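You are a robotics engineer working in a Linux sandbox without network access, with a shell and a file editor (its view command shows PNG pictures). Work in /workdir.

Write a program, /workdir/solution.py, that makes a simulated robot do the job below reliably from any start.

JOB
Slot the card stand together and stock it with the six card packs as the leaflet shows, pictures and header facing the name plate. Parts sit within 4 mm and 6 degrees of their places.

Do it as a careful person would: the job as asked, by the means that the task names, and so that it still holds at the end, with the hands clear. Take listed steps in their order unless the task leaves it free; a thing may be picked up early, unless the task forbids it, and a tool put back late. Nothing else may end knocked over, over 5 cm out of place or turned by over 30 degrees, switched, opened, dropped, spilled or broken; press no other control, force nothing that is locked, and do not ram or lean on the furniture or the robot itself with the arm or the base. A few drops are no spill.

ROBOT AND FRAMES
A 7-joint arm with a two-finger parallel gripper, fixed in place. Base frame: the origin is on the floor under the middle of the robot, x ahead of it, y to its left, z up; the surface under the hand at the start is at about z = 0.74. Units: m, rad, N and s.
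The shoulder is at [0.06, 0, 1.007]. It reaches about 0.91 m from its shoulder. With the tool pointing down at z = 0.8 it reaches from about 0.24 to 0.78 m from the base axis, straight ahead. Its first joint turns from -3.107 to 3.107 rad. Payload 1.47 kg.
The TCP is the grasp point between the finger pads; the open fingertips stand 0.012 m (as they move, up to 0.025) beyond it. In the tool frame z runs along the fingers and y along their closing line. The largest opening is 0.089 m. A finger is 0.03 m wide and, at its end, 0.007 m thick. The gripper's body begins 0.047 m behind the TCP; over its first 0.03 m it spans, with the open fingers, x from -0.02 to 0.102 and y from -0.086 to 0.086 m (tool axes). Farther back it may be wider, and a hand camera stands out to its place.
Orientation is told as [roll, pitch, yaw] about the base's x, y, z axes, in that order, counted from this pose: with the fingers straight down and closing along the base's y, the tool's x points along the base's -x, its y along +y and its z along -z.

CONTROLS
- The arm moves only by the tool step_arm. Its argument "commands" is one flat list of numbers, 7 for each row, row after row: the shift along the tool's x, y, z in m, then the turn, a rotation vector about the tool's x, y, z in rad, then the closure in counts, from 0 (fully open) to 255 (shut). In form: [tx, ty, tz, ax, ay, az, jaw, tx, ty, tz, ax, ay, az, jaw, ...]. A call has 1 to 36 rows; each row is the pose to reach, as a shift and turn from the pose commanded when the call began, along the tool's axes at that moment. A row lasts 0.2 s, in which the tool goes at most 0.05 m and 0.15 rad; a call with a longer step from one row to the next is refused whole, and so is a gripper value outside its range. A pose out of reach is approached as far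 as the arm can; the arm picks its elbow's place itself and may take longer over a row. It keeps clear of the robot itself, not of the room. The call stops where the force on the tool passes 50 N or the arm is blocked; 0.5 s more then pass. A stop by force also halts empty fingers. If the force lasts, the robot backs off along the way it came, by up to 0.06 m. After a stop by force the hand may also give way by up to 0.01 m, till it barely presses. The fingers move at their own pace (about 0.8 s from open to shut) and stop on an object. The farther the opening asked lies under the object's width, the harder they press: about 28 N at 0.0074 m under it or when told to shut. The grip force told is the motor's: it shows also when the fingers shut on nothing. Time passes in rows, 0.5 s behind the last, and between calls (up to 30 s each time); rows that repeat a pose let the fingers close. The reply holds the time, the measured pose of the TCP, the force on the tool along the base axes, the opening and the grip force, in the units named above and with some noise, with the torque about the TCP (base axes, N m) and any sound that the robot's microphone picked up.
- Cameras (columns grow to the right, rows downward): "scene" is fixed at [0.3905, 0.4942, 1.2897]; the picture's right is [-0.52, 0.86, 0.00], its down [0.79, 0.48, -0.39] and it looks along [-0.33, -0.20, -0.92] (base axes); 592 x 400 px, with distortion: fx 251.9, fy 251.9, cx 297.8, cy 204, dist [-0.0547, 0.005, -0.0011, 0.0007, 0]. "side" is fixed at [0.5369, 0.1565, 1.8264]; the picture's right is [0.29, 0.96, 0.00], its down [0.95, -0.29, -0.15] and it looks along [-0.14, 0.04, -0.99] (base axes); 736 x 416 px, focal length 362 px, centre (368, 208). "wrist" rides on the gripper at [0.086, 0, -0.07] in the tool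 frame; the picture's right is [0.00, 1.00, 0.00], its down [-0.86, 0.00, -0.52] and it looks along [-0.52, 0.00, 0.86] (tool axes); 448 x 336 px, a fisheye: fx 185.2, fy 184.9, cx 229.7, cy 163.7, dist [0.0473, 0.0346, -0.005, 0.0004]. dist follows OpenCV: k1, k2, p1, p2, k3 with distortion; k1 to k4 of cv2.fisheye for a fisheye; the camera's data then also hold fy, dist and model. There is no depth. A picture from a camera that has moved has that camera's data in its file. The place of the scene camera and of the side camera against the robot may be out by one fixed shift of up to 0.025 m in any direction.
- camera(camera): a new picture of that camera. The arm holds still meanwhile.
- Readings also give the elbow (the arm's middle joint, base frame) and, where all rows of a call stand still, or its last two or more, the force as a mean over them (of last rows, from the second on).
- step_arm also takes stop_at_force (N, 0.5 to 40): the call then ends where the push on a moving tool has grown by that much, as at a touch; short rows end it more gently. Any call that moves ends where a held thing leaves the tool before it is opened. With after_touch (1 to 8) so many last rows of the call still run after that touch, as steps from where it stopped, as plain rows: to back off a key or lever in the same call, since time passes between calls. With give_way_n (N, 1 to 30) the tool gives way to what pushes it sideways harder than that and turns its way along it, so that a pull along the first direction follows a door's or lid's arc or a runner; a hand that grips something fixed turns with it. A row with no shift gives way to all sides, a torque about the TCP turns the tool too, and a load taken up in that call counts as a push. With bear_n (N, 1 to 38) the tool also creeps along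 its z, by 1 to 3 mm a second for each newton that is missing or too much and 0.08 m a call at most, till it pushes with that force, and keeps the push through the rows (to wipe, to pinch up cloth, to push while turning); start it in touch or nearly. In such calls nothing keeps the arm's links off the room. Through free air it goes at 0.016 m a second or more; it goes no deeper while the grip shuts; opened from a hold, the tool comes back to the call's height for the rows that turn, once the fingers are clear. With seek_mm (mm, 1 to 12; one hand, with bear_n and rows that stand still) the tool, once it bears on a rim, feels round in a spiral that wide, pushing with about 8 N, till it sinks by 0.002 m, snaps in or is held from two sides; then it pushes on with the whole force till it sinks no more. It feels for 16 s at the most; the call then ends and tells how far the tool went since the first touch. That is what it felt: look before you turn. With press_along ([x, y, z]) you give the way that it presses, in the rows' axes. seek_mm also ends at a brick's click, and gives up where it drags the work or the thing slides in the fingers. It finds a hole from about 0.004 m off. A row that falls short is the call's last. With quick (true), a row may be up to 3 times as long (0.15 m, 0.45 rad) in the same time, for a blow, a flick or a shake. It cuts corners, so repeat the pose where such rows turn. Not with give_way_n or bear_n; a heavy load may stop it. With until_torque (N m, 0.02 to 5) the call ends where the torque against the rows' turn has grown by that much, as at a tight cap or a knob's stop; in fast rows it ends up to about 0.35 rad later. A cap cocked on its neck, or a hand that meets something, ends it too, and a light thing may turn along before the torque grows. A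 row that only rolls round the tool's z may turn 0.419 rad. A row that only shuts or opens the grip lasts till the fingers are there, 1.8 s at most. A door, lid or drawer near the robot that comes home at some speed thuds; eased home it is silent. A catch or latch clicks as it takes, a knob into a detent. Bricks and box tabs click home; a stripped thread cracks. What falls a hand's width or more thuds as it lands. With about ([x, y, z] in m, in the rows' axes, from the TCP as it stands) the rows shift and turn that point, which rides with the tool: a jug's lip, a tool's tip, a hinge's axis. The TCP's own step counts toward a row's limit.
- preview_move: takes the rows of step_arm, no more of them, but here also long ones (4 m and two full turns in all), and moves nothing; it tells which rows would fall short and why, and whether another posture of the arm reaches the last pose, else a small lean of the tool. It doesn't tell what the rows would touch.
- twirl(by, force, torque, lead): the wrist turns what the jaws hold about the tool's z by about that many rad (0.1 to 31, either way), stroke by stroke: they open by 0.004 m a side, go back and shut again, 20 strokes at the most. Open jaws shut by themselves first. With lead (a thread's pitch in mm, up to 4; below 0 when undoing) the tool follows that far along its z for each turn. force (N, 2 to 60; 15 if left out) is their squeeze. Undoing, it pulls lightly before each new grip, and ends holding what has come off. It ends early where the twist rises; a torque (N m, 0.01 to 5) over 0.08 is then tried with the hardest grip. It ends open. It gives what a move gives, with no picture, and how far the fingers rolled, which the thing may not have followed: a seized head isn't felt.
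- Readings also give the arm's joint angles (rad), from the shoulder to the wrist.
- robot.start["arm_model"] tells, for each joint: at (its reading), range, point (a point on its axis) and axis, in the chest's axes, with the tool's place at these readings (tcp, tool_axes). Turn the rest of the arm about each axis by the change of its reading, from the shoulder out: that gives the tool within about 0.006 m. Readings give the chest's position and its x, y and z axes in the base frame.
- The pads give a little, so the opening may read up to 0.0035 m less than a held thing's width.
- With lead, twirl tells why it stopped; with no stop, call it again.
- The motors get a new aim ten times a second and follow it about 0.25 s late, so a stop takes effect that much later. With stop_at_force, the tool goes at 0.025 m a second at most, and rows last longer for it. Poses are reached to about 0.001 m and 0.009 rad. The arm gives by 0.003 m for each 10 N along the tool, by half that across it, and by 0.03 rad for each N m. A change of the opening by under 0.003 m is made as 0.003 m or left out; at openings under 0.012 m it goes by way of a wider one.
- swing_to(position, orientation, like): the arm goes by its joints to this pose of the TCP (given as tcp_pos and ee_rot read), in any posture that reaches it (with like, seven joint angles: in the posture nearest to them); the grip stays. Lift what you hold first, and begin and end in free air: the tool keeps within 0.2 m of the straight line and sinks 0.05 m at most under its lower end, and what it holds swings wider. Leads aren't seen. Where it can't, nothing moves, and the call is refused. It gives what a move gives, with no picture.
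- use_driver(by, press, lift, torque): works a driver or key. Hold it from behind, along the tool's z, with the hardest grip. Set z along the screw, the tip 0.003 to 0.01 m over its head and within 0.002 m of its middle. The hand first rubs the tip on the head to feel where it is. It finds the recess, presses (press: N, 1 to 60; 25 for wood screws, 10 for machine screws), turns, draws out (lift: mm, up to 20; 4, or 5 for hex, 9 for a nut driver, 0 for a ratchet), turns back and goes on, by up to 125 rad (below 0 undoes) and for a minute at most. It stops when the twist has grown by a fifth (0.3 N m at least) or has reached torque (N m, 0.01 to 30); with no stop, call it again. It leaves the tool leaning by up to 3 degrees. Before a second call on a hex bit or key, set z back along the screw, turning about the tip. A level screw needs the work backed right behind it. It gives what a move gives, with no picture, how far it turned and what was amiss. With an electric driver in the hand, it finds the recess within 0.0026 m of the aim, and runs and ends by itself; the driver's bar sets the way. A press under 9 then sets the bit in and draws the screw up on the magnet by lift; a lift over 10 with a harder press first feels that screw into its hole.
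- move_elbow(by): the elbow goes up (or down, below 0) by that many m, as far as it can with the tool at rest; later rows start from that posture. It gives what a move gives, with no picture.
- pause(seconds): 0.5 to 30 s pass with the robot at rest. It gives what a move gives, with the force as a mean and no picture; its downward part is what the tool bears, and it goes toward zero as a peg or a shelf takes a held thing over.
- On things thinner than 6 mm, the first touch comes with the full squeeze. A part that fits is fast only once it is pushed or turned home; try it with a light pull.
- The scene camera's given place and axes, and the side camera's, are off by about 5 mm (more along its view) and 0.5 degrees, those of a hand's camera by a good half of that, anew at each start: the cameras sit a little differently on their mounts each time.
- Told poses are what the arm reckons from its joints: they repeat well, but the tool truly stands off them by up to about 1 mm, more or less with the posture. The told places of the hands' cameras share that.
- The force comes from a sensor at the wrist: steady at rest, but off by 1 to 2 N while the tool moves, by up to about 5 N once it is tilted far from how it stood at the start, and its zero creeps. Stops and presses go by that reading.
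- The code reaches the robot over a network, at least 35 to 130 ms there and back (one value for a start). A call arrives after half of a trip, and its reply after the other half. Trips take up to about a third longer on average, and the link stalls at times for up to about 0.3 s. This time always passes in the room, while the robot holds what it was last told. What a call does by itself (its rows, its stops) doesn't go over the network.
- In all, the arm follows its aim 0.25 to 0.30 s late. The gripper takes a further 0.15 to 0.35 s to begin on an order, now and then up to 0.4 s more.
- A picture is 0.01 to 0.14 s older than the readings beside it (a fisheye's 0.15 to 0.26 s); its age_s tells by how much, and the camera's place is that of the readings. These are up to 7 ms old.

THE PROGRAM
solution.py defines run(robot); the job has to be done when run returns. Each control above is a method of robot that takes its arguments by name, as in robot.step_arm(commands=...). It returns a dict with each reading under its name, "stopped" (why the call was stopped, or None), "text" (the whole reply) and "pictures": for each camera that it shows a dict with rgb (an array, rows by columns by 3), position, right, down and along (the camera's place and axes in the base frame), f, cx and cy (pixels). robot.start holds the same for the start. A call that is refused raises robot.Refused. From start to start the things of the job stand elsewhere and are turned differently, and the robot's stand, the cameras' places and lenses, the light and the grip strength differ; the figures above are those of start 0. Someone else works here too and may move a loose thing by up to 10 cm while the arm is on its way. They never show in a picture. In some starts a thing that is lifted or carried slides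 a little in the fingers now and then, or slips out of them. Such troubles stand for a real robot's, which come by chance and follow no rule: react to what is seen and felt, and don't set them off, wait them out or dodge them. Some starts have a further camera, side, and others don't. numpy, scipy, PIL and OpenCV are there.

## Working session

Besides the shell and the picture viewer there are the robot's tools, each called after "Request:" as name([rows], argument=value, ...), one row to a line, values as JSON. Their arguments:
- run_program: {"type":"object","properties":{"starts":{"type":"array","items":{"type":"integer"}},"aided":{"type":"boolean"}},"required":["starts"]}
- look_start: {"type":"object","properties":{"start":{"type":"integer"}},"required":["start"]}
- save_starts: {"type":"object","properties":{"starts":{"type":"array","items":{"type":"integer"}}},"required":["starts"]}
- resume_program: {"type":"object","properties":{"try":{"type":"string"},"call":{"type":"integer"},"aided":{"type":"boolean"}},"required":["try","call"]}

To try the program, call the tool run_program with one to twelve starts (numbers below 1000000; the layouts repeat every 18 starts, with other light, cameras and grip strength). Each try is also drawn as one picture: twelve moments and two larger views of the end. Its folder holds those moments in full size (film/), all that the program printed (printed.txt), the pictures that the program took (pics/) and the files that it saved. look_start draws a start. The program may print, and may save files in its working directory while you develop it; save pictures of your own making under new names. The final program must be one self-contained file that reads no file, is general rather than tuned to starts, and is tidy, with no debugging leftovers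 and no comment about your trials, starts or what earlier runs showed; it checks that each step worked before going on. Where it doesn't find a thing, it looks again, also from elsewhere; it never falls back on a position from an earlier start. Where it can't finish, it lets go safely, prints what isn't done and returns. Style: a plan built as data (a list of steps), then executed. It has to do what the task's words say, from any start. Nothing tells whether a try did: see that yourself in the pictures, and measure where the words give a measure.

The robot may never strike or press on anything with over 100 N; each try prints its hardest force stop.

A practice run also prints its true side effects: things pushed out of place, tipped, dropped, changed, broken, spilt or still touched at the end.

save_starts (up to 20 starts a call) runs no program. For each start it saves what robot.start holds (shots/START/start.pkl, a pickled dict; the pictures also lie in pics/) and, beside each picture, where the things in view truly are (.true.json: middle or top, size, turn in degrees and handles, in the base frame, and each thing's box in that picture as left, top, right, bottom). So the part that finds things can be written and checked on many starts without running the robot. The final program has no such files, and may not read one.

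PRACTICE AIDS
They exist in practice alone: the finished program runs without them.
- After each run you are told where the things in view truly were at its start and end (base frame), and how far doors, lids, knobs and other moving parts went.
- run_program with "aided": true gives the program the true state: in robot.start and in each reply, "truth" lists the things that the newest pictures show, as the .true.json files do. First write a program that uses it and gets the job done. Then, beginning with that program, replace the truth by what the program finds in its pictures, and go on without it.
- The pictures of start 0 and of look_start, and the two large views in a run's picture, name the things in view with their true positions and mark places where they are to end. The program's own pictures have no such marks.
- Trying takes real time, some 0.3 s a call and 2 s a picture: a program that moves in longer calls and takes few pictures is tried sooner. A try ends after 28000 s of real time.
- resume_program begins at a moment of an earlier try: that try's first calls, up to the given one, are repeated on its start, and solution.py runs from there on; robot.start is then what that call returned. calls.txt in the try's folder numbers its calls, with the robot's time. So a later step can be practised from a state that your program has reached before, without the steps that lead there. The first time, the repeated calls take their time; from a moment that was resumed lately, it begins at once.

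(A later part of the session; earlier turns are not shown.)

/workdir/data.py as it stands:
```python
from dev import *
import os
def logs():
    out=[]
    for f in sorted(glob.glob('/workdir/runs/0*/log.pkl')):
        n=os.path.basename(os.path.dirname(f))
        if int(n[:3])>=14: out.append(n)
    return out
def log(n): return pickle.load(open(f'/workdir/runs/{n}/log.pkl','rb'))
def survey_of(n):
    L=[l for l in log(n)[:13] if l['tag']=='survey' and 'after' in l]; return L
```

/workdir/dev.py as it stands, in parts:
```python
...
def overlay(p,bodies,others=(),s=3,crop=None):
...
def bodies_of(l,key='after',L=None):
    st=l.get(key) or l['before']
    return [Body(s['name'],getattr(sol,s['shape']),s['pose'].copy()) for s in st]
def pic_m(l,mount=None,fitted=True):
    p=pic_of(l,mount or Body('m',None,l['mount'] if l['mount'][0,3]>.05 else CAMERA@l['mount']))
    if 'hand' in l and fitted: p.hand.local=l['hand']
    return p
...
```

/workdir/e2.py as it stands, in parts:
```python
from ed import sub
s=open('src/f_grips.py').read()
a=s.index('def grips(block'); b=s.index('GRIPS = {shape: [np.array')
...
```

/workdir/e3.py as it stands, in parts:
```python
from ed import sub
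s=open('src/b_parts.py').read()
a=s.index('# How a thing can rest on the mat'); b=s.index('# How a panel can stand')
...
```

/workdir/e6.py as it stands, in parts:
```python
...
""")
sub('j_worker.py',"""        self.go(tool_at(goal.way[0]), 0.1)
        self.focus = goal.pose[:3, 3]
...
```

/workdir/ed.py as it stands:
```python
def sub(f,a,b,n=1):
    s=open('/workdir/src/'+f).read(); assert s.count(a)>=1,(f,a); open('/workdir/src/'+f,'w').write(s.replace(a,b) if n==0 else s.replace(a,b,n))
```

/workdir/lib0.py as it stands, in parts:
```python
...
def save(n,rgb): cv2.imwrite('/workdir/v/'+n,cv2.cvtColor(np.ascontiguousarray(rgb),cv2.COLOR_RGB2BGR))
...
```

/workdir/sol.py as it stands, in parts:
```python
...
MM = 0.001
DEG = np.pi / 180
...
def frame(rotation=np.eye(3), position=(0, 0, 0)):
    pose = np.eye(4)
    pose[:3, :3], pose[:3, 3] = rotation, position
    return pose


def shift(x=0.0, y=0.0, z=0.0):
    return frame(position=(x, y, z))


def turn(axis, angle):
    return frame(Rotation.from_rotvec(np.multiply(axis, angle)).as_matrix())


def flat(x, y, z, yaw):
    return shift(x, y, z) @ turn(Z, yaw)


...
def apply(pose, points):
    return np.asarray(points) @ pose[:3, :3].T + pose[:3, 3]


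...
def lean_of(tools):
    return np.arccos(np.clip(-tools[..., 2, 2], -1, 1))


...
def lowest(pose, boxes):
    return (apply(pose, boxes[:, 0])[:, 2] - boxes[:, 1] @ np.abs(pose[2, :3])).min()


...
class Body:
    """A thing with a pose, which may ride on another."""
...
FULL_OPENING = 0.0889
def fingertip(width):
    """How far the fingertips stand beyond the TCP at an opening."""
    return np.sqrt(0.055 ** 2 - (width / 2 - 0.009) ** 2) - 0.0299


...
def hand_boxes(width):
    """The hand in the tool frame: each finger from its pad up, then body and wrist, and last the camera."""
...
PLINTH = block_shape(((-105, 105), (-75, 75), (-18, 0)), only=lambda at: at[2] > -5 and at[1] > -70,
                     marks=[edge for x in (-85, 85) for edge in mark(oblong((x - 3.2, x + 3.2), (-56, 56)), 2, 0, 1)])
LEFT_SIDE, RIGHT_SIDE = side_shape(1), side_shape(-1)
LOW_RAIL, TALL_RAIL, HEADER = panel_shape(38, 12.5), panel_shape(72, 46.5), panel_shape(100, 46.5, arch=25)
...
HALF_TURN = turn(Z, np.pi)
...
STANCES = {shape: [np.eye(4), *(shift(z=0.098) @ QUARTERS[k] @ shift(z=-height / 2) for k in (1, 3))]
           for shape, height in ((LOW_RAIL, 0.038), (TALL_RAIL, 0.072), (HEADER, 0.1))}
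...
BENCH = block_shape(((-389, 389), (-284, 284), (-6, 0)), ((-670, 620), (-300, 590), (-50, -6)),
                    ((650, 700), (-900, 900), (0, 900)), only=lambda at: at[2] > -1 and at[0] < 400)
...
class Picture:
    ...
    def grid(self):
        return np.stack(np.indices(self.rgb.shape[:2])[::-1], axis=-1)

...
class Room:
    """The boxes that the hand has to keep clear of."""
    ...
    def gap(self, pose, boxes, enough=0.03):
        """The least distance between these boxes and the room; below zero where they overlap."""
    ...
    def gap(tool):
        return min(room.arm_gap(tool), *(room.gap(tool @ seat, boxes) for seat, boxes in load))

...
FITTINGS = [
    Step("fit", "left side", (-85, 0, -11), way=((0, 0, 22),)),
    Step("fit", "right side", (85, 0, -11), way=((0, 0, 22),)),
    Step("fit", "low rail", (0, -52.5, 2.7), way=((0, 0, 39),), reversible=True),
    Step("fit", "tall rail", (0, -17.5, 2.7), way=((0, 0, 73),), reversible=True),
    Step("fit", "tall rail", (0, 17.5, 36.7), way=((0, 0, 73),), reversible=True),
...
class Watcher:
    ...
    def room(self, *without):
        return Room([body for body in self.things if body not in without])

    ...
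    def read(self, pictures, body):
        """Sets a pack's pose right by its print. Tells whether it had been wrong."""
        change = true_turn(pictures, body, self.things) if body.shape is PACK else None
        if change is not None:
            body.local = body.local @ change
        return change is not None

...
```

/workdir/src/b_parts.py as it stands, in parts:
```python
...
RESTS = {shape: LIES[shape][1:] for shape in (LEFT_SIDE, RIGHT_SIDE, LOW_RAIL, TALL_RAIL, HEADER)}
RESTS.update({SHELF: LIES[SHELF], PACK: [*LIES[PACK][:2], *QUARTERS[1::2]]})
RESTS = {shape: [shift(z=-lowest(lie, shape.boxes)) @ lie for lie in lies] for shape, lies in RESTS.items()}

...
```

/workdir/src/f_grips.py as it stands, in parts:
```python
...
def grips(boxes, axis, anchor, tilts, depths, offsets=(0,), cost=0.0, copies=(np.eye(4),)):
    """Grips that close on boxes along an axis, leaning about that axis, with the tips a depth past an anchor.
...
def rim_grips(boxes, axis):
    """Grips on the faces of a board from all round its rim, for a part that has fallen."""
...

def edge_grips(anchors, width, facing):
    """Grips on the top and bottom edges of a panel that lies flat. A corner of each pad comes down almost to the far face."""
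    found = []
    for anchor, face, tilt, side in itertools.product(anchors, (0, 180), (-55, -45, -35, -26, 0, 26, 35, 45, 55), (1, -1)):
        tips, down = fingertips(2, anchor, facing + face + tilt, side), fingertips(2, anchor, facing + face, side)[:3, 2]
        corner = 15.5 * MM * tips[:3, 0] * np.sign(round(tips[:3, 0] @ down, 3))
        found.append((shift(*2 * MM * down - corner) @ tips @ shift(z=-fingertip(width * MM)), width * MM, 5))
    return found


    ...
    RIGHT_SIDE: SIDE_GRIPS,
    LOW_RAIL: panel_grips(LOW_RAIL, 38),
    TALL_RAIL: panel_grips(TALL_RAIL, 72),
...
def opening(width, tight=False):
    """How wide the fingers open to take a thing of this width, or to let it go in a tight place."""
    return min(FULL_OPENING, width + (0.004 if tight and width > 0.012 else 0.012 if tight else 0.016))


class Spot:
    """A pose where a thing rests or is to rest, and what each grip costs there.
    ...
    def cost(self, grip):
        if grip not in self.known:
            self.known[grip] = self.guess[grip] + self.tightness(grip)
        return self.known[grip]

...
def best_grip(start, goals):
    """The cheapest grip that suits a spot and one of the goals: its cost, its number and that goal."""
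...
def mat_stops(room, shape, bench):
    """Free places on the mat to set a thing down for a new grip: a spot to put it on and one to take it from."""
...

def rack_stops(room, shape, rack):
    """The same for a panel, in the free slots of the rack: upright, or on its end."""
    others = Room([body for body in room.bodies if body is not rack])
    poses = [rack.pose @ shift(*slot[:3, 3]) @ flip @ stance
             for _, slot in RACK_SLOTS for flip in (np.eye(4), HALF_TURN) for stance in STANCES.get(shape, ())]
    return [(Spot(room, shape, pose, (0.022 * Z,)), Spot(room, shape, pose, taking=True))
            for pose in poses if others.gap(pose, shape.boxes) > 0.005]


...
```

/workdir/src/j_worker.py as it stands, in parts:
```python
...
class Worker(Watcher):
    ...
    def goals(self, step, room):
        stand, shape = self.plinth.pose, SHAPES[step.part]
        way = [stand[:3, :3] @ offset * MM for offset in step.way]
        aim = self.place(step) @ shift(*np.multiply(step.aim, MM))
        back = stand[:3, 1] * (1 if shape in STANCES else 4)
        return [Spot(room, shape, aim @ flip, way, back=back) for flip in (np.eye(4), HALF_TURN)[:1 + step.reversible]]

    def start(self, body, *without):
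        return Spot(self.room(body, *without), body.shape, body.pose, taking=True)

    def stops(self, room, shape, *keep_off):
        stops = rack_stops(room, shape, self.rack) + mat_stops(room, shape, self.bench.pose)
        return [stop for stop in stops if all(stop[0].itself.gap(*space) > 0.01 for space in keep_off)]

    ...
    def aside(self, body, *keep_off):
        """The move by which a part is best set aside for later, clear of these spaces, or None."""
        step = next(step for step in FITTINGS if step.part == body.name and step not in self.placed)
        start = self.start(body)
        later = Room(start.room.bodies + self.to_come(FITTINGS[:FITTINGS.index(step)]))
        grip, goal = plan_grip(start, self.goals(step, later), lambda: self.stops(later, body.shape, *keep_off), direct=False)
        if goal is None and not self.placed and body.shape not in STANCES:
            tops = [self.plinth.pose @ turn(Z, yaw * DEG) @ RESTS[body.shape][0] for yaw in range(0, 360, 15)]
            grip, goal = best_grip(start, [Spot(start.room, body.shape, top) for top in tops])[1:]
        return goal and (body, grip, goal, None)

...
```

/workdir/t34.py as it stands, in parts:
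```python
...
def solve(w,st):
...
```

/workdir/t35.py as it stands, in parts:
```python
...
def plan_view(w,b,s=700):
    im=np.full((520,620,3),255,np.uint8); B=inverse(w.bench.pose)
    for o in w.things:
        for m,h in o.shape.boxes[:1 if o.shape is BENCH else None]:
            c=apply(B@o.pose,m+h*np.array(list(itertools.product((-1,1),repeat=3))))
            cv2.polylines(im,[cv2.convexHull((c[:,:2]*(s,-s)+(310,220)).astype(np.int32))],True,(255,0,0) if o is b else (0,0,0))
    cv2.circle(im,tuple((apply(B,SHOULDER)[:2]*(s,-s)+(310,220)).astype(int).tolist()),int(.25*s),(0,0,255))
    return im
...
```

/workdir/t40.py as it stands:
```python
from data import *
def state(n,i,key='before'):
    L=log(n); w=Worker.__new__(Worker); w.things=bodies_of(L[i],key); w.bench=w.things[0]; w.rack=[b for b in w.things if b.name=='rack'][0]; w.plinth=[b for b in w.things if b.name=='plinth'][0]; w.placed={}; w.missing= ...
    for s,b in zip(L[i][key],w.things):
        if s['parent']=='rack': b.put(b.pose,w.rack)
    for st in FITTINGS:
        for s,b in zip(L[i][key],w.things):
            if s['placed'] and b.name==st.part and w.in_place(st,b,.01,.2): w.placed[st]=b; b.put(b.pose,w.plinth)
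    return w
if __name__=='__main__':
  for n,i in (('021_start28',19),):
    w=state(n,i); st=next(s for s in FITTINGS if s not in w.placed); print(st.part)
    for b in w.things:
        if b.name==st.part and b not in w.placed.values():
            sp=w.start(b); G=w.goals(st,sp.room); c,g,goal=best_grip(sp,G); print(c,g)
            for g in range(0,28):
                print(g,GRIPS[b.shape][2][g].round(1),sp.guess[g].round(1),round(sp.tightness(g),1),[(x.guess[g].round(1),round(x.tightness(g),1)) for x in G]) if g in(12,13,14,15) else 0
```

```bash
cd /workdir && cat > t42.py <<'EOF'
from t40 import *
def look(items,s=2,nc=3,crop=(70,20,390,280),marks=True):
    ims=[]
    for n,i in items:
        l=log(n)[i]; B=[b for b in bodies_of(l) if b.shape is not BENCH] if marks else []
        im=overlay(pic_m(l),B,s=s,crop=crop).copy(); cv2.putText(im,f"{n} {i}",(5,25),0,.8,(0,255,255),2); ims.append(im)
    save('s.png',grid(ims,nc))
if __name__=='__main__': look(eval(sys.argv[1]))
EOF
python3 t42.py "[('022_start36',17),('022_start41',41),('022_start47',17)]"; grep -h "find" runs/022_start{36,47}/detail.txt | tail -n +1 | grep -v pack | cut -c1-220;  grep -h "find" runs/022_start41/detail.txt | grep "rack\|side"| cut -c1-220
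```

```text
  find rack True 7 0.63,0.96,[0.74 0.7  0.   0.96]#2 0.63,0.96,[0.74 0.7  0.   0.96]#1 0.00,0.00,0#0 n3 2s [178.1 410.  746.   -0.    0.  -44.4]
  find plinth True 7 1.41,0.99,[1.5  0.78 0.   0.99]#1 1.33,0.99,[1.41 0.73 0.   0.99]#2 0.00,0.00,0#0 n3 1s [457.8 324.7 764.    0.    0.  149.1]
  find shelf True 10 4.10,0.99,[1.98 0.67 2.46 0.99]#1 4.09,0.99,[1.96 0.67 2.46 0.99]#7 3.43,0.98,[1.87 0.71 2.11 0.98]#2 n10 3s [538.9 421.9 747.1   0.1  -0.4 135.5]
  find shelf True 10 3.42,0.98,[1.87 0.7  2.11 0.98]#1 3.42,0.98,[1.86 0.7  2.11 0.98]#3 3.39,0.97,[1.87 0.71 2.11 0.97]#7 n10 3s [675.9 202.9 747.2  -0.6  -0.  -44.5]
  find shelf True 10 2.87,0.96,[1.71 0.73 1.86 0.96]#4 2.80,0.95,[1.71 0.73 1.87 0.95]#3 2.79,0.95,[1.69 0.74 1.87 0.95]#1 n10 3s [807.9 273.8 747.5   0.1  -0.2   7.3]
  find left side True 3 0.97,0.97,[0.49 0.39 0.81 0.97]#13 0.97,0.97,[0.49 0.39 0.8  0.97]#12 0.07,0.65,[0.4  0.33 0.13 0.65]#15 n19 3s [415.6 448.6 762.9 104.6  19.5 134.8]
  find shelf True 3 0.39,0.93,[0.34 0.64 0.37 0.93]#5 0.39,0.94,[0.32 0.63 0.37 0.94]#1 0.00,0.00,0#0 n8 1s [539.1 421.6 746.9   0.5  -0.3 -44.4]
  find rack True 7 0.48,0.93,[0.65 0.66 0.   0.93]#1 0.00,0.00,0#0 0.00,0.00,[0.37 0.41 0.   0.35]#2 n3 2s [275.3 301.2 746.   -0.   -0.  -44.3]
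  find plinth True 7 1.50,1.00,[1.52 0.79 0.   1.  ]#1 0.00,0.00,0#0 0.00,0.00,[0.83 0.46 0.   0.58]#2 n3 1s [ 491.7  207.3  764.     0.     0.  -138.4]
  find shelf True 10 3.49,0.98,[1.89 0.71 2.13 0.98]#1 3.43,0.97,[1.91 0.71 2.14 0.97]#7 3.22,0.97,[1.66 0.66 2.22 0.97]#2 n10 3s [801.3 178.6 746.6  -0.2  -0.6 140.1]
  find shelf True 10 3.22,0.97,[1.66 0.66 2.22 0.97]#7 3.21,0.97,[1.66 0.66 2.22 0.97]#2 3.21,0.97,[1.65 0.66 2.22 0.97]#3 n10 3s [663.1 293.7 747.6   0.3   0.3 132.5]
  find shelf True 10 2.65,0.95,[1.66 0.72 1.76 0.95]#7 2.65,0.95,[1.66 0.72 1.76 0.95]#2 2.64,0.95,[1.66 0.72 1.76 0.95]#1 n10 3s [796.8  93.1 746.8   0.4  -0.1 -54.6]
  find left side True 3 0.89,0.97,[0.35 0.28 0.88 0.97]#11 0.34,0.83,[0.34 0.28 0.57 0.83]#12 0.06,0.60,[0.33 0.26 0.37 0.6 ]#10 n19 3s [484.7 327.8 765.7 -98.3 -64.3 -91.2]
  find rack False 7 0.09,0.61,[0.65 0.62 0.   0.61]#1 0.09,0.61,[0.65 0.62 0.   0.61]#2 0.00,0.00,0#0 n9 8s [163.2 406.6 746.    0.   -0.  -44.7]
  find rack False 13 0.17,0.60,[1.27 0.65 0.   0.6 ]#7 0.17,0.60,[1.27 0.65 0.   0.6 ]#3 0.17,0.60,[1.27 0.65 0.   0.6 ]#1 n9 17s [162.2 407.1 746.   -0.    0.  -44.8]
  find rack False 19 0.00,0.00,0#0 0.00,0.00,[1.82 0.65 0.   0.58]#1 0.00,0.00,[1.83 0.65 0.   0.57]#2 n9 22s [342.1 579.4 746.    0.    0.  134.4]
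  find rack True 7 0.51,0.92,[0.71 0.67 0.   0.92]#1 0.00,0.00,0#0 0.00,0.00,[0.49 0.34 0.   0.24]#2 n3 2s [162.9 403.1 746.   -0.    0.  -44.8]
  find right side True 3 0.72,0.94,[0.41 0.34 0.7  0.94]#6 0.00,0.00,0#0 0.00,0.00,[-0.01 -0.03 -0.04  0.27]#1 n13 1s [ 326.2  435.3  772.7 -115.1  -29.2 -102.6]
```

View /workdir/v/s.png

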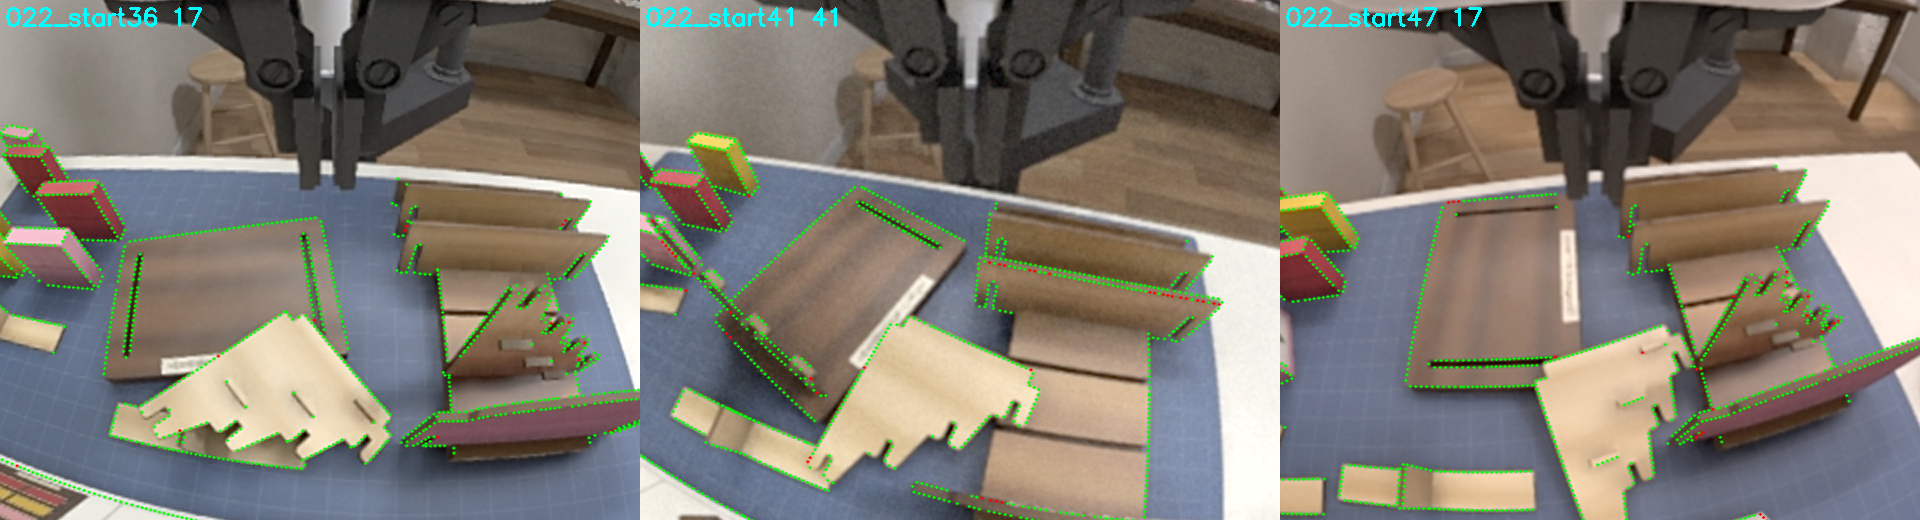

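```bash
cd /workdir && cat > e7.py <<'EOF'
from ed import sub
s=open('src/f_grips.py').read()
a=s.index('def edge_grips'); b=s.index('    LOW_RAIL: panel_grips')
s=s[:a]+'''def edge_grips(axis, anchor, width, down, depth=2):
    """Grips on the edges of a panel that lies flat. A corner of each pad comes down a depth past the anchor."""
    closing, found = np.eye(3)[axis], []
    for tilt, side in itertools.product((-55, -45, -35, -26, -12, 0, 12, 26, 35, 45, 55), (1, -1)):
        along = turn(closing, tilt * DEG)[:3, :3] @ down
        across = np.cross(side * closing, along)
        tips = (anchor + depth * down - 15.5 * across * np.sign(round(across @ down, 3))) * MM
        found.append((frame(np.array([across, side * closing, along]).T, tips) @ shift(z=-fingertip(width * MM)), width * MM, 5))
    return found


def panel_grips(shape, height):
    found = grips(shape.boxes, 1, (0, 0, height), range(-30, 31, 10), (14, 19)) + rim_grips(shape.boxes, 1)
    found += grips(shape.boxes, 1, (0, 0, height), (0,), (10,), cost=1)
    for x, down in itertools.product((-45, -15, 15, 45), (Y, -Y)):
        found += edge_grips(2, (x, 0, height / 2), height, down) if height * MM < FULL_OPENING else []
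    return found


def side_grips(shape, inward):
    board = shape.boxes[shape.boxes[:, 0, 0] == 0]
    found = grips(board, 0, (0, 19, 110), (-10, 0, 10), (18,)) + rim_grips(board, 0)
    for down in (X, -X):
        for axis, anchor, width in ((2, (0, -9, 38), 76), (2, (0, -26, 38), 76), (2, (0, -43, 21), 42),
                                    (1, (0, 32.5, 96), 65), (1, (0, 50.3, 130), 29.4)):
            found += edge_grips(axis, anchor, width, down)
    for (middle, half), axis in itertools.product(shape.boxes[shape.boxes[:, 0, 0] != 0] / MM, (1, 2)):
        found += edge_grips(axis, middle, 2 * half[axis], -inward * X)
    return found


TILTS = (-62, -55, -45, -35, -25, -15, 0, 15, 25, 35, 45, 55, 62)
GRIPS = {
    LEFT_SIDE: side_grips(LEFT_SIDE, 1),
    RIGHT_SIDE: side_grips(RIGHT_SIDE, -1),
'''+s[b:]
open('src/f_grips.py','w').write(s)
EOF
python3 e7.py; cat > t43.py <<'EOF'
from t40 import *
from t34 import solve
from collections import Counter
def why(sp,g):
    tool,width=sp.tools[g],GRIPS[sp.shape][1][g]
    if not np.isfinite(sp.guess[g]): return 'strain'
    if sp.itself.gap(tool,hand_boxes(opening(width,True)))<.0015: return 'self'
    hand=hand_boxes(opening(width) if sp.taking else max(width,opening(.005,True)))
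    for pose in [tool,*(tool@shift(z=-b) for b in (.012,.025,.045)),*(shift(*w)@tool for w in sp.way)]:
        for o in sp.room.bodies:
            if Room([o]).gap(pose,hand,.008)<(.0015 if sp.taking else .0004): return o.name
    return 'ok' if np.isfinite(sp.cost(g)) else 'arm'
if __name__=='__main__':
  for n,i in eval(sys.argv[1]):
    w=state(n,i,'after'); st=next(s for s in FITTINGS if s not in w.placed)
    b=[b for b in w.things if b.name==st.part and b.parent is None][0]; sp=w.start(b); W=GRIPS[b.shape][1]
    print(n,st.part,'tilt',np.arccos(abs(b.pose[2,:3]).max())/DEG)
    for width in np.unique(W): print('  w',round(width*1000),dict(Counter(why(sp,g) for g in np.flatnonzero(W==width))))
    print(solve(w,st))
EOF
python3 t43.py "[('022_start36',17),('022_start41',41),('022_start47',17)]"
```

```text
{'l': 714, 'r': 714, 'low': 558, 'tall': 582, 'head': 434, 'shelf': 1220, 'pack': 2224}
022_start36 left side tilt 20.807812867680433
  w 5 {'strain': 362}
  w 5 {'strain': 9, 'self': 13}
  w 5 {'strain': 18, 'self': 26}
  w 22 {'strain': 33, 'ok': 12, 'right side': 15, 'header': 6}
  w 29 {'strain': 35, 'self': 2, 'ok': 7}
  w 42 {'strain': 31, 'self': 5, 'bench': 2, 'right side': 2, 'header': 1, 'ok': 3}
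  w 65 {'strain': 35, 'self': 2, 'ok': 4, 'right side': 3}
  w 76 {'strain': 62, 'self': 4, 'right side': 8, 'header': 2, 'ok': 12}
['lef w22 19>64']
022_start41 right side tilt 6.901012821353591
  w 5 {'strain': 362}
  w 5 {'strain': 22}
  w 5 {'strain': 44}
  w 22 {'strain': 66}
  w 29 {'strain': 32, 'self': 2, 'leaflet': 1, 'ok': 7, 'left side': 2}
  w 42 {'strain': 28, 'header': 5, 'self': 7, 'ok': 4}
  w 65 {'strain': 32, 'self': 2, 'left side': 10}
  w 76 {'strain': 55, 'header': 19, 'self': 6, 'ok': 3, 'arm': 2, 'left side': 3}
['FAIL']
022_start47 left side tilt 12.692969132050923
  w 5 {'strain': 362}
  w 5 {'strain': 4, 'self': 18}
  w 5 {'strain': 13, 'self': 31}
  w 22 {'strain': 25, 'leaflet': 2, 'header': 8, 'ok': 4, 'right side': 22, 'rack': 2, 'tall rail': 3}
  w 29 {'strain': 33, 'bench': 2, 'leaflet': 6, 'header': 2, 'self': 1}
  w 42 {'strain': 26, 'rack': 10, 'right side': 1, 'self': 7}
  w 65 {'strain': 33, 'leaflet': 2, 'header': 6, 'right side': 3}
  w 76 {'strain': 52, 'rack': 7, 'right side': 16, 'self': 6, 'header': 7}
['tal w5 0>0', 'tal w5 0>0', 'tal w5 0>0', 'tal w5 0>0', 'tal w5 0>0', 'LOOP']
```

```bash
cd /workdir && cat > e8.py <<'EOF'
from ed import sub
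sub('f_grips.py',"found += edge_grips(axis, middle, 2 * half[axis], -inward * X)","found += edge_grips(axis, middle, 2 * half[axis], -inward * X, 1.7)")
sub('b_parts.py',"RESTS = {shape: [shift(z=-lowest(lie, shape.boxes)) @ lie for lie in lies] for shape, lies in RESTS.items()}","RESTS = {shape: [shift(*-apply(lie, shape.points.mean(0))[:2], -lowest(lie, shape.boxes)) @ lie for lie in lies]\n         for shape, lies in RESTS.items()}")
EOF
python3 e8.py; cat > t44.py <<'EOF'
from t43 import *
from t35 import plan_view
ims=[]
for n,i in eval(sys.argv[1]):
    w=state(n,i,'after'); st=next(s for s in FITTINGS if s not in w.placed)
    b=[b for b in w.things if b.name==st.part and b.parent is None][0]; sp=w.start(b); W=GRIPS[b.shape][1]
    ok=[g for g in range(len(W)) if why(sp,g)=='ok']; G=w.goals(st,sp.room); R=rack_stops(sp.room,b.shape,w.rack); M=mat_stops(sp.room,b.shape,w.bench.pose)
    print(n,len(R),len(M),[(round(W[g]*1000),int(lean_of(sp.tools[g])/DEG)) for g in ok])
    print('  goal',Counter(why(x,g) for x in G for g in ok)); print('  rack',Counter(why(x,g) for x,_ in R for g in ok)); print('  mat',Counter(why(x,g) for x,_ in M for g in ok))
    print('  mat->goal',sum(best_grip(t,G)[2] is not None for _,t in M),'mat->rack',sum(best_grip(t,[p for p,_ in R])[2] is not None for _,t in M))
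    w.things+=[Body('',b.shape,p.pose) for p,_ in M[:48:5]]; ims.append(plan_view(w,b))
save('s.png',grid(ims,3))
EOF
python3 t44.py "[('022_start36',17),('022_start41',41),('022_start47',17)]"
```

```text
{'l': 714, 'r': 714, 'low': 558, 'tall': 582, 'head': 434, 'shelf': 1220, 'pack': 2224}
022_start36 4 22 [(76, 16), (76, 23), (76, 23), (76, 31), (76, 31), (76, 41), (76, 16), (76, 23), (76, 23), (76, 31), (76, 31), (76, 41), (42, 23), (42, 31), (42, 31), (65, 20), (65, 20), (65, 30), (65, 30), (29, 20), (29, 20), (29, 30), (29, 30), (29, 42), (29, 50), (29, 60), (22, 19), (22, 19), (22, 15), (22, 15), (22, 20), (22, 20), (22, 30), (22, 30), (22, 42), (22, 50), (5, 31), (5, 31), (5, 41), (22, 19), (22, 19), (5, 31), (5, 31), (5, 41), (5, 31), (5, 31), (5, 41)]
  goal Counter({'strain': 45, 'ok': 1, 'arm': 1})
  rack Counter({'strain': 186, 'tall rail': 1, 'low rail': 1})
  mat Counter({'strain': 940, 'header': 58, 'leaflet': 17, 'arm': 8, 'right side': 8, 'ok': 3})
  mat->goal 1 mat->rack 1
022_start41 8 21 [(76, 29), (76, 29), (76, 38), (42, 29), (42, 29), (42, 38), (42, 48), (29, 6), (29, 6), (29, 6), (29, 19), (29, 19), (29, 28), (29, 28)]
  goal Counter({'strain': 14})
  rack Counter({'strain': 112})
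  mat Counter({'strain': 252, 'header': 16, 'leaflet': 13, 'ok': 10, 'arm': 3})
  mat->goal 1 mat->rack 2
022_start47 4 22 [(22, 36), (22, 36), (22, 46), (22, 46), (5, 37), (5, 37), (5, 46), (22, 36), (5, 37), (5, 46)]
  goal Counter({'strain': 10})
  rack Counter({'strain': 40})
  mat Counter({'strain': 191, 'header': 13, 'right side': 7, 'leaflet': 7, 'ok': 2})
  mat->goal 1 mat->rack 2
```

View /workdir/v/s.png

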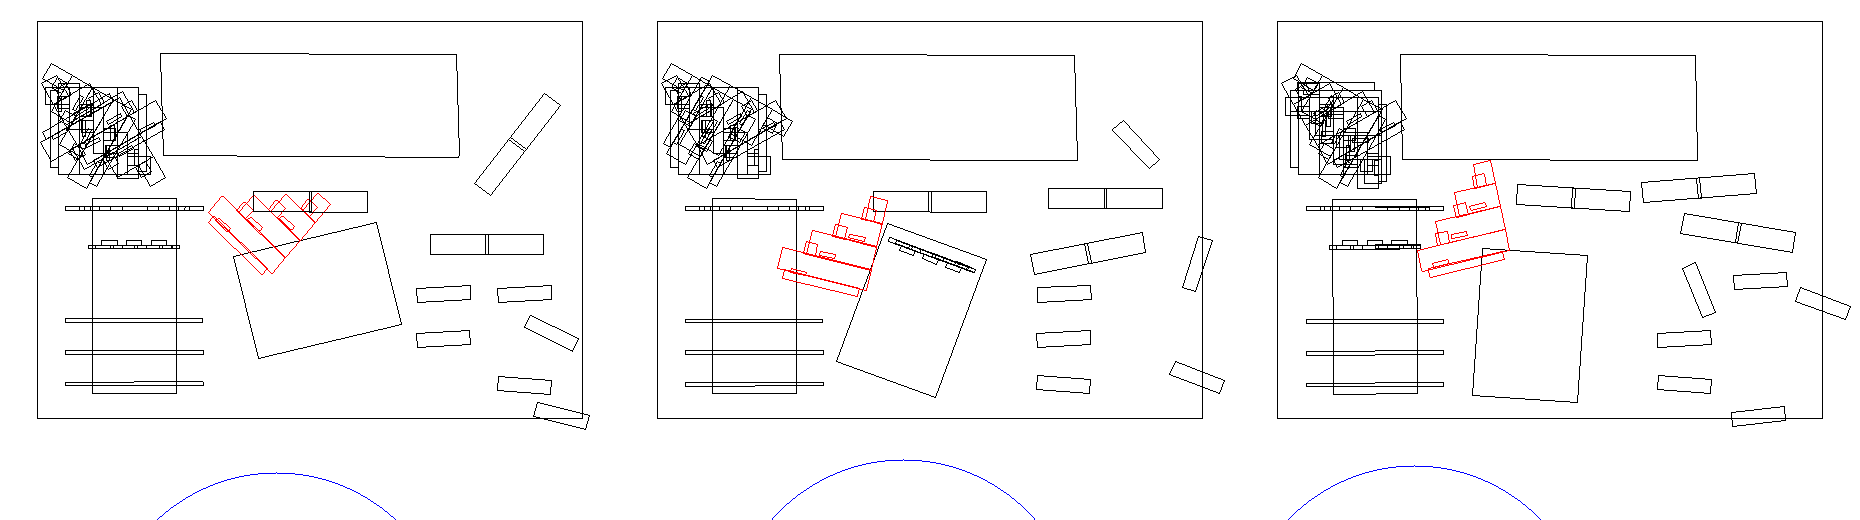

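```bash
cd /workdir && cat > e9.py <<'EOF'
from ed import sub
sub('f_grips.py','''def rack_stops(room, shape, rack):
    """The same for a panel, in the free slots of the rack: upright, or on its end."""
    others = Room([body for body in room.bodies if body is not rack])
    poses = [rack.pose @ shift(*slot[:3, 3]) @ flip @ stance
             for _, slot in RACK_SLOTS for flip in (np.eye(4), HALF_TURN) for stance in STANCES.get(shape, ())]
    return [(Spot(room, shape, pose, (0.022 * Z,)), Spot(room, shape, pose, taking=True))
            for pose in poses if others.gap(pose, shape.boxes) > 0.005]
''','''def fixture_stops(room, shape, fixture):
    """The same on top of the plinth, or for a panel in the free slots of the rack, upright or on its end."""
    others = Room([body for body in room.bodies if body is not fixture])
    if fixture.shape is PLINTH:
        seats = [flat(x, 0, 0, yaw * DEG) @ rest for x in (-0.03, 0.03) for yaw in range(0, 360, 20) for rest in RESTS[shape]]
    else:
        seats = [shift(*slot[:3, 3]) @ flip @ stance
                 for _, slot in RACK_SLOTS for flip in (np.eye(4), HALF_TURN) for stance in STANCES.get(shape, ())]
    return [(Spot(room, shape, pose, (0.022 * Z,)), Spot(room, shape, pose, taking=True))
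            for pose in (fixture.pose @ seat for seat in seats) if others.gap(pose, shape.boxes) > 0.005]
''')
sub('j_worker.py',"""        stops = rack_stops(room, shape, self.rack) + mat_stops(room, shape, self.bench.pose)
""","""        stops = fixture_stops(room, shape, self.rack) + mat_stops(room, shape, self.bench.pose)
        if not any(body.shape is LOW_RAIL and body.parent is not self.rack and body.pose[2, 2] > 0.99 for body in room.bodies):
            stops += fixture_stops(room, shape, self.plinth)
""")
sub('j_worker.py',"""        if not any(body.shape is LOW_RAIL and body.parent is not self.rack and body.pose[2, 2] > 0.99 for body in room.bodies):
            stops += fixture_stops(room, shape, self.plinth)
""","""        stops += fixture_stops(room, shape, self.plinth)
""")
sub('j_worker.py',"""            tops = [self.plinth.pose @ turn(Z, yaw * DEG) @ RESTS[body.shape][0] for yaw in range(0, 360, 15)]
            grip, goal = best_grip(start, [Spot(start.room, body.shape, top) for top in tops])[1:]
""","""            tops = [self.plinth.pose @ turn(Z, yaw * DEG) @ RESTS[body.shape][0] for yaw in range(0, 360, 15)]
            grip, goal = best_grip(start, [Spot(start.room, body.shape, top) for top in tops])[1:]
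""")
EOF
python3 e9.py; python3 t43.py "[('022_start36',17),('022_start41',41),('022_start47',17)]" | grep -v "^  w"
```

```text
{'l': 714, 'r': 714, 'low': 558, 'tall': 582, 'head': 434, 'shelf': 1220, 'pack': 2224}
022_start36 left side tilt 20.807812867680433
['lef w22 19>64']
022_start41 right side tilt 6.901012821353591
['rig w29 6>12', 'rig w65 55>35', 'rig w5 0>0']
022_start47 left side tilt 12.692969132050923
['lef w22 37>45', 'lef w22 55>35']
```

```bash
cd /workdir && ls && wc -l src/*
```

```text
A3.pkl
base.py
build.sh
data.py
dev.py
e1.py
e2.py
e3.py
e4.py
e5.py
e6.py
e7.py
e8.py
e9.py
ed.py
lib0.py
meas.py
mount3.pkl
pics
runs
sheet.py
shots
sol.py
solution.py
src
src_bak_ctx4
start0
t1.py
t10.py
t11.py
t12.py
t13.py
t14.py
t15.py
t16.py
t17.py
t18.py
t19.py
t2.py
t20.py
t21.py
t22.py
t23.py
t24.py
t25.py
t26.py
t27.py
t28.py
t29.py
t3.py
t30.py
t31.py
t32.py
t33.py
t34.py
t35.py
t36.py
t37.py
t38.py
t39.py
t4.py
t40.py
t41.py
t42.py
t43.py
t44.py
t5.py
t6.py
t7.py
t8.py
t9.py
v
   159 src/a_geometry.py
   144 src/b_parts.py
   215 src/c_camera.py
   403 src/d_finder.py
   117 src/e_room.py
   199 src/f_grips.py
   107 src/g_arm.py
    20 src/h_plan.py
   219 src/i_eyes.py
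   277 src/j_worker.py
    43 src/z_collect.py
    81 src/z_dev.py
    24 src/z_drop.py
    11 src/z_x.py
  2019 total
```

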